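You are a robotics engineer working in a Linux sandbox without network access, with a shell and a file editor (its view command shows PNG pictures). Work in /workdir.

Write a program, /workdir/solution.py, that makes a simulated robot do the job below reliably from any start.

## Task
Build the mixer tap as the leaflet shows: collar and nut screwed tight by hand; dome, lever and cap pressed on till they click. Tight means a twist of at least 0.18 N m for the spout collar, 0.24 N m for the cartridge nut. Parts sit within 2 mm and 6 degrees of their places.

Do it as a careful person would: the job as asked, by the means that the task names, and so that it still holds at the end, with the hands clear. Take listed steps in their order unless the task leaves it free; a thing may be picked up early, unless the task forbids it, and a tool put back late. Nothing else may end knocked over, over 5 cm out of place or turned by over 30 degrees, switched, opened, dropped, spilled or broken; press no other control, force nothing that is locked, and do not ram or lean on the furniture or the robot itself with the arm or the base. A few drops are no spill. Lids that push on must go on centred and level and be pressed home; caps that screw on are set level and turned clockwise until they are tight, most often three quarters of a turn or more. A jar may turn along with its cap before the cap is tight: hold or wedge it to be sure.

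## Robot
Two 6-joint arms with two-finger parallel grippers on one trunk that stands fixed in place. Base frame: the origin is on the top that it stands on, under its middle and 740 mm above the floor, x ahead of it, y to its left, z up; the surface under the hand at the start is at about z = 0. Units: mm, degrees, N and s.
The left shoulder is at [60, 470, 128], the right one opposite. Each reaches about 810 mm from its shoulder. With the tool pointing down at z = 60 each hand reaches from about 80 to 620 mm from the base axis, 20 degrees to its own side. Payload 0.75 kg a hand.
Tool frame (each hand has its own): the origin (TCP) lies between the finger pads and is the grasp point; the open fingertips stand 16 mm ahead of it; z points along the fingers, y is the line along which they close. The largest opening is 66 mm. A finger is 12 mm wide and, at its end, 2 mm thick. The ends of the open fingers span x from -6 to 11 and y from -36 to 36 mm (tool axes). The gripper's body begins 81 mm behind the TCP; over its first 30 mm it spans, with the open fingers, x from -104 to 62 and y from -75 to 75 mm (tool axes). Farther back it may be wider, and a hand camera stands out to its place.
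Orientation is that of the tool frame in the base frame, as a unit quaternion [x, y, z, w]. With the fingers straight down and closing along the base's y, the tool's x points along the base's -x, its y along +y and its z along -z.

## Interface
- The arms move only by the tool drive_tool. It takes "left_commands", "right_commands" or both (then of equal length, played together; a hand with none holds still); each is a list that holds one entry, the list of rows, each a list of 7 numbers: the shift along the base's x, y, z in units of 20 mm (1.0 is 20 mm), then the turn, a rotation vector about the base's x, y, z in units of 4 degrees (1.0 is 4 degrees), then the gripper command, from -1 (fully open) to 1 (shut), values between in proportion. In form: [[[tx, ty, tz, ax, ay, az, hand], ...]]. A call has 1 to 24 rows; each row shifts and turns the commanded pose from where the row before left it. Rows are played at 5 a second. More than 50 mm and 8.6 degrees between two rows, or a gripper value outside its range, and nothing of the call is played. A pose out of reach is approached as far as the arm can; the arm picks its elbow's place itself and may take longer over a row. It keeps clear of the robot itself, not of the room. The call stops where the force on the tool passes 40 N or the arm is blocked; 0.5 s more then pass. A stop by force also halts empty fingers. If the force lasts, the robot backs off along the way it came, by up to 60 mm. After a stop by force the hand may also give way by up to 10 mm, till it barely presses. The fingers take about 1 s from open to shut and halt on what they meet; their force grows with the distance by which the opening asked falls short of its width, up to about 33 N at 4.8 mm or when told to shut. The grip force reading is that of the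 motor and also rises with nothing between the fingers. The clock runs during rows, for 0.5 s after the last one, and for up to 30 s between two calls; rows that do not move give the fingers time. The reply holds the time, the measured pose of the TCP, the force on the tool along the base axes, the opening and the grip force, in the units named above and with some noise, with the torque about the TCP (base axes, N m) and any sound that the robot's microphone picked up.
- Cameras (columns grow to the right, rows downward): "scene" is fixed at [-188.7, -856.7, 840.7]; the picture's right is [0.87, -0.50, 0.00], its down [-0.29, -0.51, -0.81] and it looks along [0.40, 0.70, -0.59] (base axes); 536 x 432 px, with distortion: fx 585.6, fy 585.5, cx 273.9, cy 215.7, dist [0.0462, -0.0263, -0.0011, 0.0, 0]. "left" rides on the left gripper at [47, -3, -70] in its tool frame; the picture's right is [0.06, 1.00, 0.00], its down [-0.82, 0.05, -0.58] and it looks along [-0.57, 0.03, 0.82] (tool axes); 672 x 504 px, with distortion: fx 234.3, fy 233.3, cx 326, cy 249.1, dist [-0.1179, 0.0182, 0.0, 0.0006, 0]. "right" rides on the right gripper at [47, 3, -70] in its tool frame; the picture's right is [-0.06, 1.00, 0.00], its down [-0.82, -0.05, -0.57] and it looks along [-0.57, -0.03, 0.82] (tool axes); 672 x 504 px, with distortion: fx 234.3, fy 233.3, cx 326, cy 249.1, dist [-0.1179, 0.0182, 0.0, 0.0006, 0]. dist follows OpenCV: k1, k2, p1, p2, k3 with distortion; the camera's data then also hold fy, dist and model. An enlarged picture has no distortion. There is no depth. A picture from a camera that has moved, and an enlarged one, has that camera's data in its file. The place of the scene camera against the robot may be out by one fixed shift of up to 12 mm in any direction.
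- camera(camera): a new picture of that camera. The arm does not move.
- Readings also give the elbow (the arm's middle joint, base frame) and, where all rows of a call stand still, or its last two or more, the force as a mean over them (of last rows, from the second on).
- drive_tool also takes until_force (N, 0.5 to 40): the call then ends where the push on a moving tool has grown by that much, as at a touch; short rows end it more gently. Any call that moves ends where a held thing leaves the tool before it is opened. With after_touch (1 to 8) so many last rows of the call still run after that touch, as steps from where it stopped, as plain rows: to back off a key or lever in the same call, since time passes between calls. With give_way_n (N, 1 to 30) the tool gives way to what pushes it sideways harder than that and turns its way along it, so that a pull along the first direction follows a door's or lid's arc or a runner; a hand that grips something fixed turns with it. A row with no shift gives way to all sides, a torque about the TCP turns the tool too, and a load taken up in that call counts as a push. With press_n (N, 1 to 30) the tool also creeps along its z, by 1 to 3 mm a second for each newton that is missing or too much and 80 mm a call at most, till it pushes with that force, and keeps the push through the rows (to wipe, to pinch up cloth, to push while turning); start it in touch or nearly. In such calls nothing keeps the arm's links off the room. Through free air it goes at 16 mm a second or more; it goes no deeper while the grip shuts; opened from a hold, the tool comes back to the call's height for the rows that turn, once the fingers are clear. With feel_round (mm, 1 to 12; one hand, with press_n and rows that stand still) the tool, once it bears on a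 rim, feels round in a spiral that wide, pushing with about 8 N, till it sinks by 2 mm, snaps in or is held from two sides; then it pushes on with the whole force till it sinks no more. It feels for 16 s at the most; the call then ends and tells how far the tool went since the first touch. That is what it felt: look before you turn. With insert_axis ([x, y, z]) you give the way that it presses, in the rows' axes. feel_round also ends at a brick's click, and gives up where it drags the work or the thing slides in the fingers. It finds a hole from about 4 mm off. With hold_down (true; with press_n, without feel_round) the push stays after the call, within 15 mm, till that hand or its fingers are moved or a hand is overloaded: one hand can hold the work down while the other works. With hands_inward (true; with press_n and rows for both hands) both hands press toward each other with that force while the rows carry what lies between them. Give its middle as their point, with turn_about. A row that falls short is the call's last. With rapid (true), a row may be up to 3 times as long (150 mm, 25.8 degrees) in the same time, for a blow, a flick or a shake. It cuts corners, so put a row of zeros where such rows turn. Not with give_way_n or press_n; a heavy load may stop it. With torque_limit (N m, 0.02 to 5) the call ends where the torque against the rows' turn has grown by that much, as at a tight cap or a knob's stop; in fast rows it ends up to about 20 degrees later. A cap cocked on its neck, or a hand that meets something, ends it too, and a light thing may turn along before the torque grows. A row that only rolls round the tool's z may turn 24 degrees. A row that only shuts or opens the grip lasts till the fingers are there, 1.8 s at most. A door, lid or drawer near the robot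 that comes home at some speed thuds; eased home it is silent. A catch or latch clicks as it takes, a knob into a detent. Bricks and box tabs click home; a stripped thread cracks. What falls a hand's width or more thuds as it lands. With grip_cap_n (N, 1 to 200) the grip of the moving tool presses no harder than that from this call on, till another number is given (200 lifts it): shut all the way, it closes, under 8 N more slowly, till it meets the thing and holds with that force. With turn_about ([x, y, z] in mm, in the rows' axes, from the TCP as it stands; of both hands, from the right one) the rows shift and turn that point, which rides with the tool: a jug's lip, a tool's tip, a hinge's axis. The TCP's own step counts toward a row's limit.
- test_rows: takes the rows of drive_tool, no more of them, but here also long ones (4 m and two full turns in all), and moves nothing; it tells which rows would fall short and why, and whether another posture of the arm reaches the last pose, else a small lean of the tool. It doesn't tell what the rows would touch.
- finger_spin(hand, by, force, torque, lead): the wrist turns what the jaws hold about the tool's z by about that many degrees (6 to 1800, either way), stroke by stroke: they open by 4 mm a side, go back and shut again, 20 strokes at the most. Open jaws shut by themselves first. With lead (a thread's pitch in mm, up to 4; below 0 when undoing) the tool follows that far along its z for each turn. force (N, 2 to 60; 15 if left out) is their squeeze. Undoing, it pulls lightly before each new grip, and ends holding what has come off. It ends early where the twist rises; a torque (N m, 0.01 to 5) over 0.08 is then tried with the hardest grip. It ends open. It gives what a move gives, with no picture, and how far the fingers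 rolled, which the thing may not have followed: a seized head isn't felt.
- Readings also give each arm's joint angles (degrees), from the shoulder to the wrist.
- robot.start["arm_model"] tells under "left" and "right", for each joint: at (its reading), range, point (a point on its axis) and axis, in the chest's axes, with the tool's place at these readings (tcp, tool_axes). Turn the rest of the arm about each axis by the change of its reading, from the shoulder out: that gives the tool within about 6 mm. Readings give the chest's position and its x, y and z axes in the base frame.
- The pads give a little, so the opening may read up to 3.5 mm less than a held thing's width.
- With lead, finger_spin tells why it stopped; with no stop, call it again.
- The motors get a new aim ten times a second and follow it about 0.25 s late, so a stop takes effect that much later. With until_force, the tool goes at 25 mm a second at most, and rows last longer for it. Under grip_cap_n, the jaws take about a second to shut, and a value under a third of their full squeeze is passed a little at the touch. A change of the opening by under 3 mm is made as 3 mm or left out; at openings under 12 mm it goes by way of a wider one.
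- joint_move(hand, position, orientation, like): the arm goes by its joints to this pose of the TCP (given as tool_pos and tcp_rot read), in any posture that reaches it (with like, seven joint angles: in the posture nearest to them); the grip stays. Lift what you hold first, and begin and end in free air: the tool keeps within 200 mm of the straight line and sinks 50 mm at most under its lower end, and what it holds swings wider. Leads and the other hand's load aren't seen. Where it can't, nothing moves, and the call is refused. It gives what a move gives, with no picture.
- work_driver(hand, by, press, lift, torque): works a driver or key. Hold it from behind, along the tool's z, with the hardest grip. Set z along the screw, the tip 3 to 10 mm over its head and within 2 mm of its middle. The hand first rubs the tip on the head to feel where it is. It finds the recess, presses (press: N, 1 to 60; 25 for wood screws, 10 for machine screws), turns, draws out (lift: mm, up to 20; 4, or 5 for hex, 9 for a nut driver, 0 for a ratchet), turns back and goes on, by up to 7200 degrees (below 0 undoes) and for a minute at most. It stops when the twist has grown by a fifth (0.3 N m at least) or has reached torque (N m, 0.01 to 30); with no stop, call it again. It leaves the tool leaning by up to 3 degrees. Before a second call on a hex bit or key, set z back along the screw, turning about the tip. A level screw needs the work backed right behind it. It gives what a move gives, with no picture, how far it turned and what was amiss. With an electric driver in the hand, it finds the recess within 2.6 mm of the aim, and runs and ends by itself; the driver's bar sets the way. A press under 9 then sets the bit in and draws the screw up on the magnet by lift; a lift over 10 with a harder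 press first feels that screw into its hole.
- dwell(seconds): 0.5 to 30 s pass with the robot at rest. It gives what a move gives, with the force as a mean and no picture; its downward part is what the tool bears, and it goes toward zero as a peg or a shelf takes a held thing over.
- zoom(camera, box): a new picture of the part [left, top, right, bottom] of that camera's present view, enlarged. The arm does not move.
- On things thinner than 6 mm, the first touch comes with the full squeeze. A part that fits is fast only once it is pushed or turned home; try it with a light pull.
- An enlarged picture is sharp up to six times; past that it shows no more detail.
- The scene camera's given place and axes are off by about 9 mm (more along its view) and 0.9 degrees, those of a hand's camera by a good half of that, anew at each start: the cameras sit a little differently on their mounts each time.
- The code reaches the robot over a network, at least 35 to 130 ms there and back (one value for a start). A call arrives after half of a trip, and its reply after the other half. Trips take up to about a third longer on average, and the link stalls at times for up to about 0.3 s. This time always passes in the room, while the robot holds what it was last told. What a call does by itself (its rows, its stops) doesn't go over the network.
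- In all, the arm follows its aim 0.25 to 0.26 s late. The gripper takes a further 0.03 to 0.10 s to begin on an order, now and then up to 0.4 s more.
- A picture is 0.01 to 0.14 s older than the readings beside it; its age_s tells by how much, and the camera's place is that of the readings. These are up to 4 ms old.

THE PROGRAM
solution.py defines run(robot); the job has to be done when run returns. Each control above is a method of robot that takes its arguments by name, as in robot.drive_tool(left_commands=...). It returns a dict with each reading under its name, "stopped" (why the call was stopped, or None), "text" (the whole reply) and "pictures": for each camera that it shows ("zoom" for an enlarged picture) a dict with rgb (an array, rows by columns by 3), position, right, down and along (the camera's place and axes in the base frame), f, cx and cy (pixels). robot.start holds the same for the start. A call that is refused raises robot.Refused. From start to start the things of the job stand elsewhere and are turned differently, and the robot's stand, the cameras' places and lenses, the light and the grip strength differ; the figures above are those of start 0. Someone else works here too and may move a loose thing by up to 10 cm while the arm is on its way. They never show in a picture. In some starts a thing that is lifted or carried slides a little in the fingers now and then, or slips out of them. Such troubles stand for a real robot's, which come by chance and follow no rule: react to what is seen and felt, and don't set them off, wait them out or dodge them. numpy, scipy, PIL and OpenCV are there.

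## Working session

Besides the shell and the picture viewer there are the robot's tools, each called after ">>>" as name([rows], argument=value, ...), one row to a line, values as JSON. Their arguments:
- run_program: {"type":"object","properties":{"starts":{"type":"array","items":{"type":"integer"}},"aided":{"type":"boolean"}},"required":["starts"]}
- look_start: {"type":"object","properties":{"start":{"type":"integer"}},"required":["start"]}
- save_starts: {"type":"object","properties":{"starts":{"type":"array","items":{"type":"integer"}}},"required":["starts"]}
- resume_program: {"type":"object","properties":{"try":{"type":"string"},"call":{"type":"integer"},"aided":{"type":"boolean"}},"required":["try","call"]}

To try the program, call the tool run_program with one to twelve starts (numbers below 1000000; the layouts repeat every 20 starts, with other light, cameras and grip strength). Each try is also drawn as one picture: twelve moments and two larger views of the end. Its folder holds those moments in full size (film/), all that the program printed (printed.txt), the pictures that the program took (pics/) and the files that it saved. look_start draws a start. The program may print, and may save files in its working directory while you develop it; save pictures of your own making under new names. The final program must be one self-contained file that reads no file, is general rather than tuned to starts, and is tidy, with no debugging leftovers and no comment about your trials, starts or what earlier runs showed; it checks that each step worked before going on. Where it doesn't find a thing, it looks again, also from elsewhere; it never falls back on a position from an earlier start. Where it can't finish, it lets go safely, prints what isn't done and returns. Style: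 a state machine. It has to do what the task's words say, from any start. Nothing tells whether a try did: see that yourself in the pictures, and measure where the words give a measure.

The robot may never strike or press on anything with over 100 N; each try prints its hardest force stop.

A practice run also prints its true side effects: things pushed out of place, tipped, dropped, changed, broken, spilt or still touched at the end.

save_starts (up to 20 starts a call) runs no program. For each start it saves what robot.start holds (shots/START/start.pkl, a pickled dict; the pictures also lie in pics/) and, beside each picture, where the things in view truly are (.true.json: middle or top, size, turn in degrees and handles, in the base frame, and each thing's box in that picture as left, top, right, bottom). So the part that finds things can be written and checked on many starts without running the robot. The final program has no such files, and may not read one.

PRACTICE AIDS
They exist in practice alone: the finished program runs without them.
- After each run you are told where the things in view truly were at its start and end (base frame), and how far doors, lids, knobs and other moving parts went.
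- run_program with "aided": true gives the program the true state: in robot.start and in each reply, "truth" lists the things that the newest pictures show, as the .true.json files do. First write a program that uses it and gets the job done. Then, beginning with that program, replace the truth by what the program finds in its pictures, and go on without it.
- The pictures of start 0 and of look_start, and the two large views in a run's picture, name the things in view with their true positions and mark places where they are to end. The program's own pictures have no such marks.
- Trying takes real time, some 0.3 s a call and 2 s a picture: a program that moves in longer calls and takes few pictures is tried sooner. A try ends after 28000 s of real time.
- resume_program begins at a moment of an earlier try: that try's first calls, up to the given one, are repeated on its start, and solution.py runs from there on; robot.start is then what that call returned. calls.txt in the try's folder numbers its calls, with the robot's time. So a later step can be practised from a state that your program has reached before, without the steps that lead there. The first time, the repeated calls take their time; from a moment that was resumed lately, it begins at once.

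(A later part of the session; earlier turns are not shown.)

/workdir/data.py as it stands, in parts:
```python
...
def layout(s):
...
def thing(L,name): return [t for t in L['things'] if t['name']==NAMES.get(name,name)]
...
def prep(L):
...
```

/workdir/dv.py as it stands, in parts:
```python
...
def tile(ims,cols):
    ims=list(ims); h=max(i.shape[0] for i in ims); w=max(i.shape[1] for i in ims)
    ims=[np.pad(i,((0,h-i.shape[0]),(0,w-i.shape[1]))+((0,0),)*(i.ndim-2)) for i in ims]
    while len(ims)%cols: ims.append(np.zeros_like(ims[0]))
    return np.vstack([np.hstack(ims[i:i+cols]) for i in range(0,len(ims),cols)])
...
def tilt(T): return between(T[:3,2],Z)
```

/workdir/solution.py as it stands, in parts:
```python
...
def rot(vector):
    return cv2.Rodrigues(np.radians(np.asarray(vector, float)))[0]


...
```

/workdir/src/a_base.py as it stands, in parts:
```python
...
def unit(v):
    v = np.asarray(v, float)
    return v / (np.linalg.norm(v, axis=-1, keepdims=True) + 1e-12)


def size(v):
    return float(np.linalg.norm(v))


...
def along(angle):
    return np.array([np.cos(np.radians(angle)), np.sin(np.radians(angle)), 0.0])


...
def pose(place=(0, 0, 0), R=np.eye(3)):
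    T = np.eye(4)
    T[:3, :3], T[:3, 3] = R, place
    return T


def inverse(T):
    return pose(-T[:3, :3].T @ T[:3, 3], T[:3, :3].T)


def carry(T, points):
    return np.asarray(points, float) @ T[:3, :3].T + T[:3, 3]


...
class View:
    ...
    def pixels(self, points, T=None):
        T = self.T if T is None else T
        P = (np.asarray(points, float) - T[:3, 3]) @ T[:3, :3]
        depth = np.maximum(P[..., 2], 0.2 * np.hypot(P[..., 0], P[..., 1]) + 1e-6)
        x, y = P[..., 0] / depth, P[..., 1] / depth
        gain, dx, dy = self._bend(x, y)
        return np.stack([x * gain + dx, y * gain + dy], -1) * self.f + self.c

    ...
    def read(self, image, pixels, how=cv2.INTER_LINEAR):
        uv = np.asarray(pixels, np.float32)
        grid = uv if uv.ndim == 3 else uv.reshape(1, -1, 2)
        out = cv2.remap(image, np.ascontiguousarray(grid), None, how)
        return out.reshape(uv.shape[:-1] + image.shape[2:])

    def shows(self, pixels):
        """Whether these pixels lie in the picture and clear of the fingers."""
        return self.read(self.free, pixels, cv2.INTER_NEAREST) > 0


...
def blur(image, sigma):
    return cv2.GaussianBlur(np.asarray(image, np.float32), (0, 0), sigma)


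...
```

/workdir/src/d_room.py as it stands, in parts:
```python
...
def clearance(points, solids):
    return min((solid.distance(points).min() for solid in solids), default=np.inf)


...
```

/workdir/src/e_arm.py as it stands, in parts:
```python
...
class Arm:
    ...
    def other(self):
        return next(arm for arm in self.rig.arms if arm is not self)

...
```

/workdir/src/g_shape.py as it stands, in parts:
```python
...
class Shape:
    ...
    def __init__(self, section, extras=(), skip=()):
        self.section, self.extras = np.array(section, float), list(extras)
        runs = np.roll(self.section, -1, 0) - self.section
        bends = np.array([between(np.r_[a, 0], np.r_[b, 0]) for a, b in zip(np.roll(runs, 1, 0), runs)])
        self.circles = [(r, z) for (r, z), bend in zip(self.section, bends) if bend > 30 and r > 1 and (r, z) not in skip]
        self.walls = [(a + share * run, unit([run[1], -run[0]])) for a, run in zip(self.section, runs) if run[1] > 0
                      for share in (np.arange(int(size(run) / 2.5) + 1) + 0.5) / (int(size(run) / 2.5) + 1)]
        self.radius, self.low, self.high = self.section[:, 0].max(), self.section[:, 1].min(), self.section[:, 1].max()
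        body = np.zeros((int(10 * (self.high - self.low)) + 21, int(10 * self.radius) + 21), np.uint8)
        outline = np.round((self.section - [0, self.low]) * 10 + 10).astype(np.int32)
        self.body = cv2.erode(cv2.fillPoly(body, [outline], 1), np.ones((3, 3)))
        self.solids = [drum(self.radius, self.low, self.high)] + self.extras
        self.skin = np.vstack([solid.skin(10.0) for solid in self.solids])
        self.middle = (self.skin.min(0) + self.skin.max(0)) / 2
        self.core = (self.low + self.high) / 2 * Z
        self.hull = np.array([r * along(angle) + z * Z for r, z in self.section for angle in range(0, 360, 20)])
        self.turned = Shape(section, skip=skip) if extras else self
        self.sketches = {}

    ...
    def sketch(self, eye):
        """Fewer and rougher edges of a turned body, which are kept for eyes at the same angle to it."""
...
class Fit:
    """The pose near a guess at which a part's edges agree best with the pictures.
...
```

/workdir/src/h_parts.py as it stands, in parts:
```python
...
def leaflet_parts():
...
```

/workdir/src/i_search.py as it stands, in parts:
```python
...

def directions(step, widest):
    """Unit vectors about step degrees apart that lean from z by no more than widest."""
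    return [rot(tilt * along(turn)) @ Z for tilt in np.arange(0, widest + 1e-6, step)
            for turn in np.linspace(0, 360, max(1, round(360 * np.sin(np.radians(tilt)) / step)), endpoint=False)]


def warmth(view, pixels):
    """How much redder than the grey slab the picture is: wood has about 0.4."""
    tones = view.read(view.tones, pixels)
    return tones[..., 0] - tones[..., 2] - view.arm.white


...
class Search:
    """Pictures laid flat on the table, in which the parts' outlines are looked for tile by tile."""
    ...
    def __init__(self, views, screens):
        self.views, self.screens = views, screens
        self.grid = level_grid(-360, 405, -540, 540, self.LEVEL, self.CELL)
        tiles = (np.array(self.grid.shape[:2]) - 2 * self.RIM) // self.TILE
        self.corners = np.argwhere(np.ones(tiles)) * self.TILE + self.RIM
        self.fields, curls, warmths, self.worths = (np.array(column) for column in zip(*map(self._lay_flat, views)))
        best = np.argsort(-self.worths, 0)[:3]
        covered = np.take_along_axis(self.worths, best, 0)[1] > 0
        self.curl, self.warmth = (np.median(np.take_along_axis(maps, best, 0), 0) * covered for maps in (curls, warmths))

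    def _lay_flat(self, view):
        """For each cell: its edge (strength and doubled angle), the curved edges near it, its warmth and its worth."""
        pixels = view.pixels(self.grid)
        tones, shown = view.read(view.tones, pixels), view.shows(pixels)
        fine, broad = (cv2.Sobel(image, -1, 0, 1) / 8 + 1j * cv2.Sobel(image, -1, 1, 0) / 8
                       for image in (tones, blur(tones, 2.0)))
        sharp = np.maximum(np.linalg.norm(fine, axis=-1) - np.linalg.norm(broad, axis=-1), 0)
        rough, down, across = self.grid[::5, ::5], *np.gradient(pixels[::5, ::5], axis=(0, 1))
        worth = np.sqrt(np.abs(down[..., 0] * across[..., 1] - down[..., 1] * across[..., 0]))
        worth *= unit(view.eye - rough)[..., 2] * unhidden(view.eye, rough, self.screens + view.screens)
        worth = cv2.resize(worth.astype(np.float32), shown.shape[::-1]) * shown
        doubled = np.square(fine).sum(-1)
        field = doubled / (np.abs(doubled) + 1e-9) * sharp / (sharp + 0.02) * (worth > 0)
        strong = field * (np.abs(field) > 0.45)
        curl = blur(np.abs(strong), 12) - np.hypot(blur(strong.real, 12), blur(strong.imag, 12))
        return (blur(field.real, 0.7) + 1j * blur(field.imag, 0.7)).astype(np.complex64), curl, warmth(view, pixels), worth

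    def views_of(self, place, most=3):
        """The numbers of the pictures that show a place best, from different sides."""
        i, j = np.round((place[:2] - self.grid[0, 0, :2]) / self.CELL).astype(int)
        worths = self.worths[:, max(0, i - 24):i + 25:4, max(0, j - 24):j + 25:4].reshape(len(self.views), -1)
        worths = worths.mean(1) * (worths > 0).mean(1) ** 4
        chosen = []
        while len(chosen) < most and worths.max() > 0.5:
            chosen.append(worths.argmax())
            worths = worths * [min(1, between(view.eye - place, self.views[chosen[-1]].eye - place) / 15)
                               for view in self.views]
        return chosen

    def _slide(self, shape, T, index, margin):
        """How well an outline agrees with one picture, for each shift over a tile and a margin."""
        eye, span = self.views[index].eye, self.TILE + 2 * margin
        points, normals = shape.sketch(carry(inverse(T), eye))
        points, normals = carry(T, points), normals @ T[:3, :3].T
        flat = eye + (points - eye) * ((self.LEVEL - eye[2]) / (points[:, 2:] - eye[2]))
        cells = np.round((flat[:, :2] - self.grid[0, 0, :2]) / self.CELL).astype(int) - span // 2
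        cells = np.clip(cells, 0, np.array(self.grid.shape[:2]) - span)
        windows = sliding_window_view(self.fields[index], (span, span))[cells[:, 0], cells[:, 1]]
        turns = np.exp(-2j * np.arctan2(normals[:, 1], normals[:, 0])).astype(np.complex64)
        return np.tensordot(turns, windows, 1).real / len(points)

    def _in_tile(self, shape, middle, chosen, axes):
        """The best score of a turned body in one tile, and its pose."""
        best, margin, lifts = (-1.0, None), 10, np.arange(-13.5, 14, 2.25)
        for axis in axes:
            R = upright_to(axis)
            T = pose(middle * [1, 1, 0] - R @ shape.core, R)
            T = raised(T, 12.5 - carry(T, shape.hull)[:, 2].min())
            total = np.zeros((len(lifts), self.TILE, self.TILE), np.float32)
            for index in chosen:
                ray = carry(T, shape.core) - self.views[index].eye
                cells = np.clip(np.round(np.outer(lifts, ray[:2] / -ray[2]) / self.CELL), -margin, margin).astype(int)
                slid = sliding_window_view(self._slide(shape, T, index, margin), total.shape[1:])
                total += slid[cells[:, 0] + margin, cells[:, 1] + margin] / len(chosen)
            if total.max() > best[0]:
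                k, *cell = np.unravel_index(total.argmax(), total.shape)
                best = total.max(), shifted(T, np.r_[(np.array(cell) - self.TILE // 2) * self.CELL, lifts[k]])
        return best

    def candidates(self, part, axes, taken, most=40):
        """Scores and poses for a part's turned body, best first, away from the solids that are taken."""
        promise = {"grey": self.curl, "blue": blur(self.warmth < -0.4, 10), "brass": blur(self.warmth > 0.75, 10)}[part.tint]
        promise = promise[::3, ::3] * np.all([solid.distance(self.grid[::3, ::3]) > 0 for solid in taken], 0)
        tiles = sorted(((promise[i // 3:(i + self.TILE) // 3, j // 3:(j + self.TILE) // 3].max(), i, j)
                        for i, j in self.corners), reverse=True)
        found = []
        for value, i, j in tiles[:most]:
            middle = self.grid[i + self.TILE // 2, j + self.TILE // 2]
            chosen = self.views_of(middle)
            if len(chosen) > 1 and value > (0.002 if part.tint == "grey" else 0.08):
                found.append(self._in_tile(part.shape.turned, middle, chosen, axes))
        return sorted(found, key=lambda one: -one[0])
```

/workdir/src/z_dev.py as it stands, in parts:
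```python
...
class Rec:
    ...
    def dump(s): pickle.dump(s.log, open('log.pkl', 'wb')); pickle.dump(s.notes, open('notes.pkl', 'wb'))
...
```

View /workdir/v/m.png

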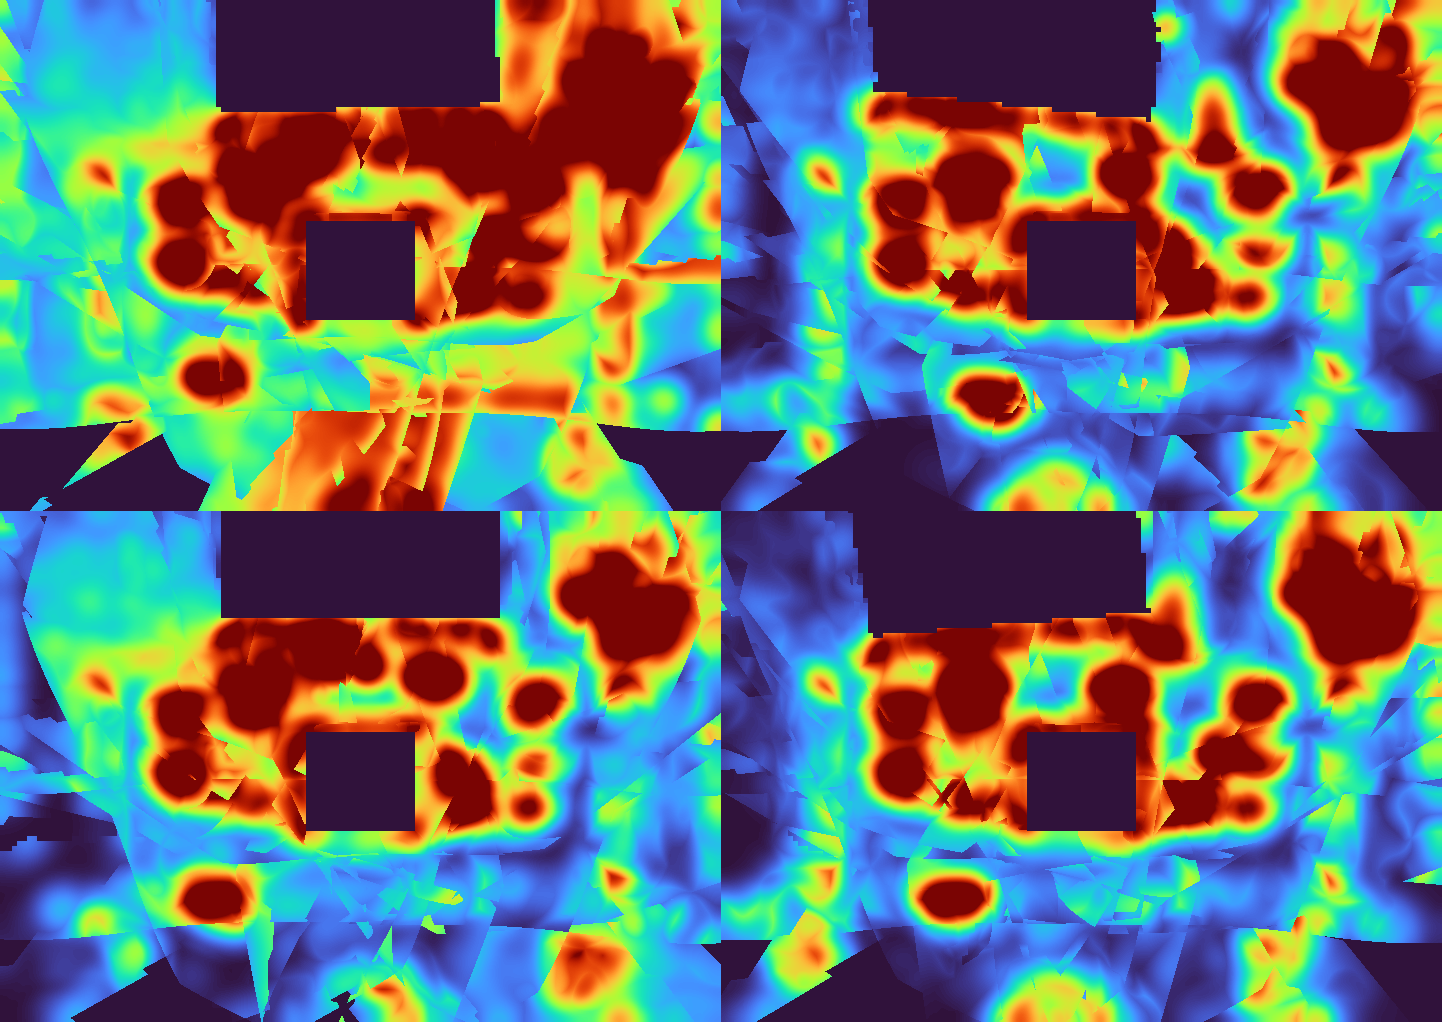

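```bash
cd /workdir && python - <<'E'
p='/workdir/src/i_search.py'; s=open(p).read()
s=s.replace("""        self.fields, curls, warmths, self.worths = (np.array(column) for column in zip(*map(self._lay_flat, views)))
        best = np.argsort(-self.worths, 0)[:3]
        covered = np.take_along_axis(self.worths, best, 0)[1] > 0
        self.curl, self.warmth = (np.median(np.take_along_axis(maps, best, 0), 0) * covered for maps in (curls, warmths))
""","""        self.fields, warmths, self.worths = (np.array(column) for column in zip(*map(self._lay_flat, views)))
        best = np.argsort(-self.worths, 0)[:3]
        self.warmth = np.median(np.take_along_axis(warmths * (self.worths > 0), best, 0), 0)
        middles = self.grid[self.RIM + self.TILE // 2:-self.RIM:self.TILE, self.RIM + self.TILE // 2:-self.RIM:self.TILE]
        self.tiles = [(middle, self.views_of(middle)) for middle in middles.reshape(-1, 3)]
""")
s=s.replace("""        tiles = (np.array(self.grid.shape[:2]) - 2 * self.RIM) // self.TILE
        self.corners = np.argwhere(np.ones(tiles)) * self.TILE + self.RIM
""","")
s=s.replace("the curved edges near it, ","")
s=s.replace("""        strong = field * (np.abs(field) > 0.45)
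        curl = blur(np.abs(strong), 12) - np.hypot(blur(strong.real, 12), blur(strong.imag, 12))
""","").replace("astype(np.complex64), curl, warmth","astype(np.complex64), warmth")
s=s.replace("""    def views_of(self, place, most=3):
        \"\"\"The numbers of the pictures that show a place best, from different sides.\"\"\"
        i, j = np.round((place[:2] - self.grid[0, 0, :2]) / self.CELL).astype(int)
        worths = self.worths[:, max(0, i - 24):i + 25:4, max(0, j - 24):j + 25:4].reshape(len(self.views), -1)
""","""    def _round(self, maps, place):
        i, j = np.round((place[:2] - self.grid[0, 0, :2]) / self.CELL).astype(int)
        return maps[..., max(0, i - 24):i + 25:3, max(0, j - 24):j + 25:3]

    def views_of(self, place, most=3):
        \"\"\"The numbers of the pictures that show a place best, from different sides.\"\"\"
        worths = self._round(self.worths, place).reshape(len(self.views), -1)
""")
i=s.index("    def candidates")
s=s[:i]+'''    def candidates(self, part, taken, widest):
        """Poses for a part's turned body that lean by up to widest, best first, clear of what is taken."""
        shape, (coldest, warmest) = part.shape.turned, TINTS[part.tint]
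        tinted = (self.warmth > coldest) & (self.warmth < warmest)
        tiles = [tile for tile in self.tiles if len(tile[1]) > 1
                 and (part.tint == "grey" or self._round(tinted, tile[0]).mean() > 0.03)]
        for axes, most in ((directions(45, widest), 24), (directions(12.5, widest), 5)):
            found = [(*self._in_tile(shape, *tile, axes), tile) for tile in tiles]
            found = sorted((one for one in found if clearance(carry(one[1], shape.core), taken) > 3), key=lambda one: -one[0])
            tiles = [tile for _, _, tile in found[:most]]
        poses = []
        for _, T, _ in found:
            if all(size(T[:3, 3] - other[:3, 3]) > 8 for other in poses):
                poses.append(T)
        return poses[:most]


def swing_of(shape, views, T):
    """The part turned about its own axis so that its bar lies on a grey band in the pictures."""
    bar = shape.extras[0]
    line = carry(bar.T, np.outer(np.linspace(-0.7, 0.7, 12), bar.half[1] * Z if bar.is_round else bar.half[0] * X))
    poses, merits = [T @ pose(R=rot(angle * Z)) for angle in range(0, 360, 2)], 0
    for view in views:
        points = np.array([carry(P, line) for P in poses])
        aside = 17 * unit(np.cross(points[:, -1:] - points[:, :1], points - view.eye))
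        left, middle, right = (warmth(view, view.pixels(points + side * aside)) for side in (-1, 0, 1))
        merits += (np.clip(np.minimum(left, right) - middle, -0.1, 0.3) * view.shows(view.pixels(points))).mean(1)
    return poses[gaussian_filter1d(merits, 1.5, mode="wrap").argmax()]
'''
s=s.replace("def directions(","TINTS = {\"grey\": (-0.4, 0.3), \"blue\": (-9.0, -0.4), \"brass\": (0.75, 9.0)}\n\n\ndef directions(")
open(p,'w').write(s)
E
cat > t22.py <<'E'
exec(open('/workdir/data.py').read())
for s in map(int,sys.argv[1:]):
    L=layout(s); V=prep(L); t=time.time(); S=Search(V,L['fixed']+[L['leaflet']]); print('layout',s,round(time.time()-t,1))
    out={}
    for p in leaflet_parts()[1:]:
        t=time.time(); c=S.candidates(p,L['fixed'],100 if p.tint=='blue' else 25); t1=time.time()-t
        ts=thing(L,p.name); d=lambda T:min(size(carry(T,p.shape.middle)-t['c']) for t in ts); fs=[]
        for T in c:
            vs=[S.views[i] for i in S.views_of(carry(T,p.shape.core),4)]
            f=Fit(p.shape.turned,vs,T,(1.5,1.5,2,5,5,5),L['fixed'])
            if p.name in('spout','lever'): f=Fit(p.shape,vs,swing_of(p.shape,vs,f.T),(1,1,1,3,3,3),L['fixed'])
            fs.append(f)
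        out[p.name]=[(f.score,f.count,f.T) for f in fs]
        print(f'  {p.name[-9:]:9s} {t1:4.1f} {time.time()-t:4.1f}s',' '.join(f'{f.score:.2f}({f.T[0,3]:.0f},{f.T[1,3]:.0f},{f.T[2,3]:.1f} t{tilt(f.T):.0f} d{d(f.T):.0f})' for f in fs))
    pickle.dump(out,open(f'/tmp/cand{s}.pkl','wb'))
E
export OMP_NUM_THREADS=1 OPENBLAS_NUM_THREADS=1; python t22.py 2 11 > /tmp/a.txt & python t22.py 5 7 > /tmp/b.txt; wait; cat /tmp/a.txt /tmp/b.txt
```

```text
layout 2 7.9
  spout      2.1 40.7s 0.45(122,170,11.7 t2 d2) 0.34(145,169,15.4 t24 d34) 0.28(104,270,16.8 t22 d176) 0.27(96,270,29.0 t15 d180) 0.24(11,270,23.5 t8 d80)
  lide ring  2.0 17.3s 0.48(101,270,22.7 t12 d2) 0.47(10,270,24.0 t10 d1) 0.46(-166,218,21.5 t24 d184) 0.38(158,-180,19.0 t32 d454) 0.35(131,165,40.1 t23 d110)
  collar     1.8 17.1s 0.45(10,269,12.4 t3 d182) 0.48(102,271,15.8 t14 d271) 0.35(130,165,37.9 t22 d298) 0.45(-162,216,11.1 t27 d1) 0.38(159,-179,12.5 t15 d510)
  cartridge  2.0  8.1s 0.51(148,88,10.5 t8 d2) 0.41(142,93,15.9 t12 d8) 0.28(111,127,23.4 t11 d69) 0.24(151,111,36.0 t75 d32)
  nut        1.0 12.2s 0.54(50,-196,10.9 t2 d1) 0.54(49,-196,12.3 t2 d1) 0.36(202,-393,28.2 t15 d249) 0.38(217,-413,6.6 t2 d274) 0.33(229,-393,7.7 t22 d262)
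  dome       1.7  7.2s 0.51(159,-181,11.5 t2 d1) 0.41(99,270,24.5 t10 d453) 0.41(10,268,23.6 t27 d471) 0.37(15,272,14.3 t17 d472) 0.41(49,-197,12.5 t3 d110)
  lever      1.7 22.0s 0.27(109,268,6.8 t32 d571) 0.28(14,268,4.7 t10 d575) 0.32(56,-195,12.8 t20 d110) 0.39(129,-259,12.7 t23 d17) 0.32(-32,-159,-2.6 t5 d145)
  cap        1.5  5.1s 0.54(-39,-251,23.0 t11 d2) 0.37(169,-178,14.3 t30 d219) 0.47(160,-184,26.6 t30 d209) 0.41(44,-198,20.1 t18 d100) 0.41(-33,-159,8.6 t8 d92)
layout 11 8.1
  spout      2.2 42.9s 0.47(122,171,12.8 t2 d2) 0.28(103,270,19.2 t21 d177) 0.32(144,171,18.3 t25 d33) 0.27(73,281,7.5 t25 d176) 0.25(11,271,23.8 t7 d81)
  lide ring  2.0 18.5s 0.50(100,270,22.9 t6 d2) 0.49(11,270,23.5 t3 d1) 0.44(-85,273,21.0 t5 d95) 0.43(-89,270,10.9 t2 d99) 0.42(156,-28,23.5 t4 d303)
  collar     2.0 19.5s 0.51(101,271,16.5 t11 d185) 0.48(11,270,15.3 t8 d95) 0.45(-85,273,10.7 t2 d1) 0.39(-86,268,-0.4 t3 d13) 0.36(128,166,40.3 t16 d239)
  cartridge  1.2  2.9s 0.49(-28,-161,13.3 t3 d3)
  nut        1.0 14.8s 0.57(100,-131,10.9 t1 d1) 0.55(100,-134,11.5 t8 d2) 0.55(97,-132,14.6 t3 d3) 0.37(204,-391,30.1 t18 d278) 0.40(215,-410,11.9 t6 d301)
  dome       2.1  9.6s 0.43(100,270,24.4 t10 d303) 0.40(10,271,25.2 t9 d332) 0.52(155,-29,12.3 t2 d1) 0.39(-81,271,10.3 t10 d382) 0.40(99,-131,11.9 t1 d116)
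  lever      2.2 32.7s 0.28(107,274,8.1 t27 d516) 0.28(108,268,5.1 t23 d589) 0.30(17,268,7.5 t22 d538) 0.30(14,275,5.8 t21 d535) 0.34(104,-133,14.6 t21 d204)
  cap        2.2  7.4s 0.58(-40,-249,24.7 t3 d3) 0.42(97,-132,32.7 t30 d179) 0.42(161,-31,21.8 t18 d296) 0.32(-91,281,4.3 t5 d533) 0.45(93,-138,23.7 t24 d176)
layout 5 7.9
  spout      2.1 40.9s 0.48(123,170,11.6 t3 d3) 0.30(103,270,18.4 t19 d89) 0.31(72,280,5.5 t25 d177) 0.41(115,179,19.2 t8 d11) 0.32(74,263,3.3 t23 d177)
  lide ring  2.1 17.5s 0.49(100,270,23.4 t4 d1) 0.50(10,269,23.0 t5 d2) 0.49(-200,136,10.0 t2 d250) 0.39(31,-128,23.6 t11 d398) 0.43(94,269,32.9 t20 d10)
  collar     1.8 16.6s 0.49(11,270,16.5 t8 d249) 0.49(102,269,12.2 t6 d330) 0.50(-200,135,-2.2 t1 d2) 0.32(134,168,41.7 t25 d335) 0.39(28,-127,14.7 t10 d349)
  cartridge  3.4 11.3s 0.47(182,-199,22.1 t95 d2) 0.52(184,-199,14.3 t87 d4) 0.32(213,-199,23.8 t78 d60) 0.26(170,-164,42.9 t100 d32) 0.26(237,-166,25.8 t101 d59)
  nut        1.0 11.4s 0.52(140,-65,11.8 t2 d1) 0.38(132,-68,14.3 t23 d4) 0.37(225,-411,3.8 t8 d359) 0.33(292,-438,22.0 t3 d403) 0.38(212,-402,16.5 t6 d347)
  dome       1.6  7.2s 0.42(103,270,21.2 t8 d405) 0.43(7,268,28.5 t29 d394) 0.50(28,-128,11.6 t3 d1) 0.40(94,270,28.0 t30 d403) 0.39(-201,136,0.8 t1 d350)
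  lever      1.6 21.8s 0.30(108,272,9.5 t29 d523) 0.32(15,275,7.5 t26 d494) 0.47(119,-261,12.6 t2 d1) 0.29(148,-61,7.8 t20 d245) 0.34(25,-129,14.7 t14 d145)
  cap        1.5  5.4s 0.56(-40,-250,24.0 t9 d3) 0.42(29,-128,30.0 t38 d137) 0.44(141,-65,29.4 t34 d257) 0.41(-36,-162,23.1 t28 d87) 0.45(132,-66,22.3 t26 d253)
layout 7 8.1
  spout      2.3 43.2s 0.47(123,170,10.8 t3 d3) 0.30(109,269,10.3 t27 d179) 0.32(84,271,-3.4 t14 d176) 0.34(146,168,19.0 t27 d35) 0.23(11,272,30.0 t13 d164)
  lide ring  1.9 17.6s 0.49(100,270,22.8 t3 d2) 0.48(11,271,22.7 t3 d2) 0.48(-157,236,22.1 t4 d171) 0.32(22,-150,24.4 t14 d420) 0.37(162,-146,16.6 t10 d420)
  collar     1.9 18.9s 0.48(104,269,12.1 t8 d263) 0.46(11,269,13.3 t4 d172) 0.49(-157,236,12.0 t2 d1) 0.33(134,167,40.1 t24 d298) 0.31(17,-155,24.2 t13 d428)
  cartridge  2.3  9.1s 0.55(178,-40,12.7 t60 d2) 0.35(187,-18,32.7 t99 d32) 0.33(193,-67,34.9 t79 d39) 0.31(199,-43,25.4 t45 d55)
  nut        1.0 14.8s 0.55(21,-150,11.7 t2 d0) 0.39(-33,-158,2.2 t5 d56) 0.35(215,-396,18.7 t26 d311) 0.36(222,-403,6.5 t14 d325) 0.30(293,-441,27.4 t15 d396)
  dome       2.1 10.0s 0.42(101,270,24.5 t9 d421) 0.42(9,269,25.5 t30 d443) 0.39(13,273,17.4 t17 d449) 0.42(21,-150,13.4 t1 d144) 0.38(94,269,29.8 t25 d422)
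  lever      2.3 33.2s 0.28(108,268,7.1 t24 d570) 0.29(109,273,7.3 t26 d492) 0.28(15,269,5.8 t15 d574) 0.30(22,-154,13.9 t17 d114) 0.47(120,-259,11.8 t3 d2)
  cap        2.1  7.1s 0.56(-39,-250,23.8 t10 d2) 0.41(19,-151,31.5 t33 d117) 0.47(166,-143,21.2 t20 d234) 0.41(209,-389,25.1 t16 d285) 0.38(-44,-247,17.7 t26 d5)
```

```bash
cd /workdir && python - <<'E'
p='/workdir/src/i_search.py'; s=open(p).read()
s=s.replace("""        return (blur(field.real, 0.7) + 1j * blur(field.imag, 0.7)).astype(np.complex64), warmth(view, pixels), worth
""","""        warm = warmth(view, pixels)
        layers = blur(field.real, 0.7) + 1j * blur(field.imag, 0.7), np.where(worth > 0, -np.clip(warm, 0, 0.55), -0.45)
        return np.array(layers, np.complex64), warm, worth
""")
i=s.index("    def _slide"); j=s.index("    def _in_tile")
s=s[:i]+'''    def _slide(self, shape, T, index, margin):
        """How well an outline and a grey top agree with one picture, for each shift over a tile and a margin."""
        eye, span = self.views[index].eye, self.TILE + 2 * margin
        points, normals = shape.sketch(carry(inverse(T), eye))
        normals = normals @ T[:3, :3].T
        weights = np.r_[np.exp(-2j * np.arctan2(normals[:, 1], normals[:, 0])) / len(points),
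                        np.repeat([1, -1], len(shape.face)) / len(shape.face) * (T[2, 2] > 0.7)]
        layers = np.arange(len(weights)) >= len(points)
        points = carry(T, np.vstack([points, shape.face, shape.halo]))
        flat = eye + (points - eye) * ((self.LEVEL - eye[2]) / (points[:, 2:] - eye[2]))
        cells = np.round((flat[:, :2] - self.grid[0, 0, :2]) / self.CELL).astype(int) - span // 2
        cells = np.clip(cells, 0, np.array(self.grid.shape[:2]) - span)
        windows = sliding_window_view(self.fields[index], (span, span), (1, 2))[1 * layers, cells[:, 0], cells[:, 1]]
        return np.tensordot(weights.astype(np.complex64), windows, 1).real

'''+s[j:]
s=s.replace("""        poses = []
        for _, T, _ in found:
            if all(size(T[:3, 3] - other[:3, 3]) > 8 for other in poses):
                poses.append(T)
        return poses[:most]
""","""        distinct = []
        for score, T, _ in found:
            if all(size(T[:3, 3] - other[:3, 3]) > 20 for _, other in distinct):
                distinct.append((score, T))
        return distinct[:most]
""")
s=s.replace("""    return poses[gaussian_filter1d(merits, 1.5, mode="wrap").argmax()]""","""    merits = gaussian_filter1d(merits / len(views), 1.5, mode="wrap")
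    return merits.max(), poses[merits.argmax()]""")
open(p,'w').write(s)
p='/workdir/src/g_shape.py'; s=open(p).read()
s=s.replace("""        self.turned =""","""        top = self.section[self.section[:, 1] == self.high, 0]
        self.face, self.halo = (np.array([r * along(angle) + self.high * Z for angle in range(0, 360, 20)])
                                for r in (max(top.mean(), top.max() - 3), self.radius + 4))
        self.turned =""")
open(p,'w').write(s)
E
cat > t22.py <<'E'
exec(open('/workdir/data.py').read())
for s in map(int,sys.argv[1:]):
    L=layout(s); V=prep(L); t=time.time(); S=Search(V,L['fixed']+[L['leaflet']]); print('layout',s,round(time.time()-t,1))
    out={}
    for p in leaflet_parts()[1:]:
        t=time.time(); c=S.candidates(p,L['fixed'],100 if p.tint=='blue' else 25); t1=time.time()-t
        ts=thing(L,p.name); d=lambda T:min(size(carry(T,p.shape.middle)-t['c']) for t in ts); fs=[]
        for sc,T in c:
            vs=[S.views[i] for i in S.views_of(carry(T,p.shape.core),4)]; m=0
            if p.name in('spout','lever'): m,T=swing_of(p.shape,vs,T)
            fs.append((sc,m,T))
        out[p.name]=fs
        print(f'  {p.name[-9:]:9s}',' '.join(f'{sc:.2f}'+(f'+{m:.2f}' if m else '')+f'({T[0,3]:.0f},{T[1,3]:.0f},{T[2,3]:.0f} t{tilt(T):.0f} d{d(T):.0f})' for sc,m,T in fs[:4]))
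    pickle.dump(out,open(f'/tmp/cand{s}.pkl','wb'))
E
export OMP_NUM_THREADS=1 OPENBLAS_NUM_THREADS=1; python t22.py 2 11 > /tmp/a.txt & python t22.py 5 7 > /tmp/b.txt; wait; cat /tmp/a.txt /tmp/b.txt
```

```text
layout 2 10.2
  spout     0.73+0.18(122,171,13 t0 d3) 0.39+0.00(83,276,5 t13 d176) 0.37+0.08(145,170,12 t25 d38) 0.36+0.00(109,263,10 t25 d186)
  lide ring 0.95(100,270,22 t0 d3) 0.95(10,270,22 t0 d3) 0.70(159,-180,22 t0 d454) 0.64(-165,218,21 t25 d184)
  collar    0.93(100,270,13 t0 d271) 0.93(10,270,13 t0 d183) 0.68(158,-180,15 t0 d512) 0.59(133,165,37 t25 d301)
  cartridge 0.54(150,86,10 t0 d3)
  nut       0.44(50,-196,13 t0 d1) 0.22(36,-244,33 t25 d58) 0.21(202,-393,30 t13 d249) 0.20(218,-412,6 t0 d274)
  dome      0.90(159,-180,10 t0 d2) 0.64(99,270,27 t13 d452) 0.62(10,270,21 t25 d469) 0.45(136,89,32 t25 d275)
  lever     0.66+0.20(120,-261,10 t0 d2) 0.53+-0.01(166,-181,7 t25 d135) 0.49+0.00(102,272,18 t25 d489) 0.48+0.02(15,270,9 t25 d490)
  cap       0.93(-40,-251,24 t13 d2) 0.52(46,-196,19 t13 d102) 0.41(96,-261,26 t0 d137) 0.40(-32,-160,8 t13 d91)
layout 11 9.1
  spout     0.71+0.19(118,173,15 t0 d4) 0.41+0.01(83,276,5 t13 d176) 0.36+0.01(109,263,10 t25 d179) 0.34+0.09(145,171,12 t25 d38)
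  lide ring 1.04(99,270,25 t13 d1) 0.99(11,270,23 t13 d2) 0.83(-86,273,19 t0 d96) 0.75(156,-28,24 t0 d304)
  collar    1.02(100,270,13 t0 d186) 1.00(10,270,13 t0 d96) 0.83(-86,273,10 t0 d2) 0.69(156,-28,13 t0 d386)
  cartridge 0.63(-32,-160,12 t0 d3)
  nut       0.41(99,-132,10 t0 d2) 0.23(85,-141,27 t25 d19) 0.23(205,-389,29 t25 d276) 0.21(214,-409,9 t13 d299)
  dome      0.85(154,-28,13 t0 d1) 0.65(105,267,16 t13 d302) 0.61(10,270,21 t25 d328) 0.48(-23,-161,21 t25 d224)
  lever     0.57+0.23(190,-274,5 t13 d6) 0.52+0.01(102,270,16 t25 d587) 0.51+0.03(160,-27,7 t25 d279) 0.49+0.01(-17,-160,7 t25 d249)
  cap       0.92(-40,-249,26 t0 d5) 0.52(225,-263,14 t25 d264) 0.50(94,-138,23 t25 d176) 0.44(-90,280,8 t13 d532)
layout 5 10.2
  spout     0.78+0.21(123,171,10 t0 d4) 0.46+0.00(90,270,-1 t0 d177) 0.36+0.02(74,263,10 t25 d180) 0.34+0.09(145,167,10 t25 d44)
  lide ring 1.05(99,270,26 t0 d2) 1.00(10,270,22 t0 d3) 0.96(-200,137,10 t0 d249) 0.61(28,-129,24 t0 d399)
  collar    1.01(100,270,13 t0 d329) 0.99(9,270,15 t0 d249) 0.90(-200,137,1 t0 d1) 0.58(28,-127,15 t0 d349)
  cartridge 0.52(208,-200,6 t38 d52) 0.28(191,-198,16 t87 d11) 0.23(159,-157,33 t38 d109) 0.22(242,-160,10 t38 d75)
  nut       0.47(140,-64,13 t0 d1) 0.24(225,-412,3 t13 d360) 0.21(211,-402,18 t13 d347) 0.21(291,-436,24 t0 d402)
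  dome      0.82(28,-129,13 t0 d1) 0.66(215,-200,10 t25 d195) 0.64(10,271,30 t25 d398) 0.64(102,271,20 t13 d405)
  lever     0.71+0.18(130,-261,14 t25 d18) 0.56+0.00(35,-126,11 t25 d142) 0.55+0.10(210,-198,-1 t0 d186) 0.51+0.02(108,267,7 t25 d568)
  cap       0.96(-40,-251,24 t13 d2) 0.47(95,-261,30 t25 d134) 0.45(265,-199,10 t13 d309) 0.42(192,-192,8 t25 d238)
layout 7 9.2
  spout     0.68+0.19(122,171,13 t0 d3) 0.42+0.00(84,276,5 t13 d176) 0.37+0.01(112,263,10 t25 d187) 0.33+0.01(12,272,25 t13 d81)
  lide ring 1.00(100,270,24 t0 d1) 0.95(11,270,25 t13 d1) 0.70(-158,236,20 t13 d171) 0.54(167,-147,21 t25 d423)
  collar    0.97(100,270,15 t0 d261) 0.95(10,270,15 t0 d172) 0.73(-158,236,10 t0 d2) 0.52(133,167,37 t25 d298)
  cartridge 0.37(196,-42,7 t25 d32) 0.30(171,-31,29 t25 d61)
  nut       0.58(21,-150,13 t0 d1) 0.41(-23,-160,6 t25 d49) 0.22(215,-394,18 t25 d309) 0.21(292,-442,27 t13 d397)
  dome      0.67(164,-147,10 t25 d4) 0.64(104,270,19 t25 d417) 0.61(11,269,23 t25 d441) 0.47(209,-38,10 t25 d114)
  lever     0.67+0.17(125,-258,10 t13 d11) 0.54+0.01(159,-147,7 t25 d119) 0.50+0.03(109,267,7 t25 d568) 0.47+0.01(13,270,12 t25 d490)
  cap       0.96(-40,-251,24 t13 d2) 0.53(15,-146,19 t25 d118) 0.43(95,-259,30 t25 d134) 0.40(-14,-145,17 t13 d109)
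```

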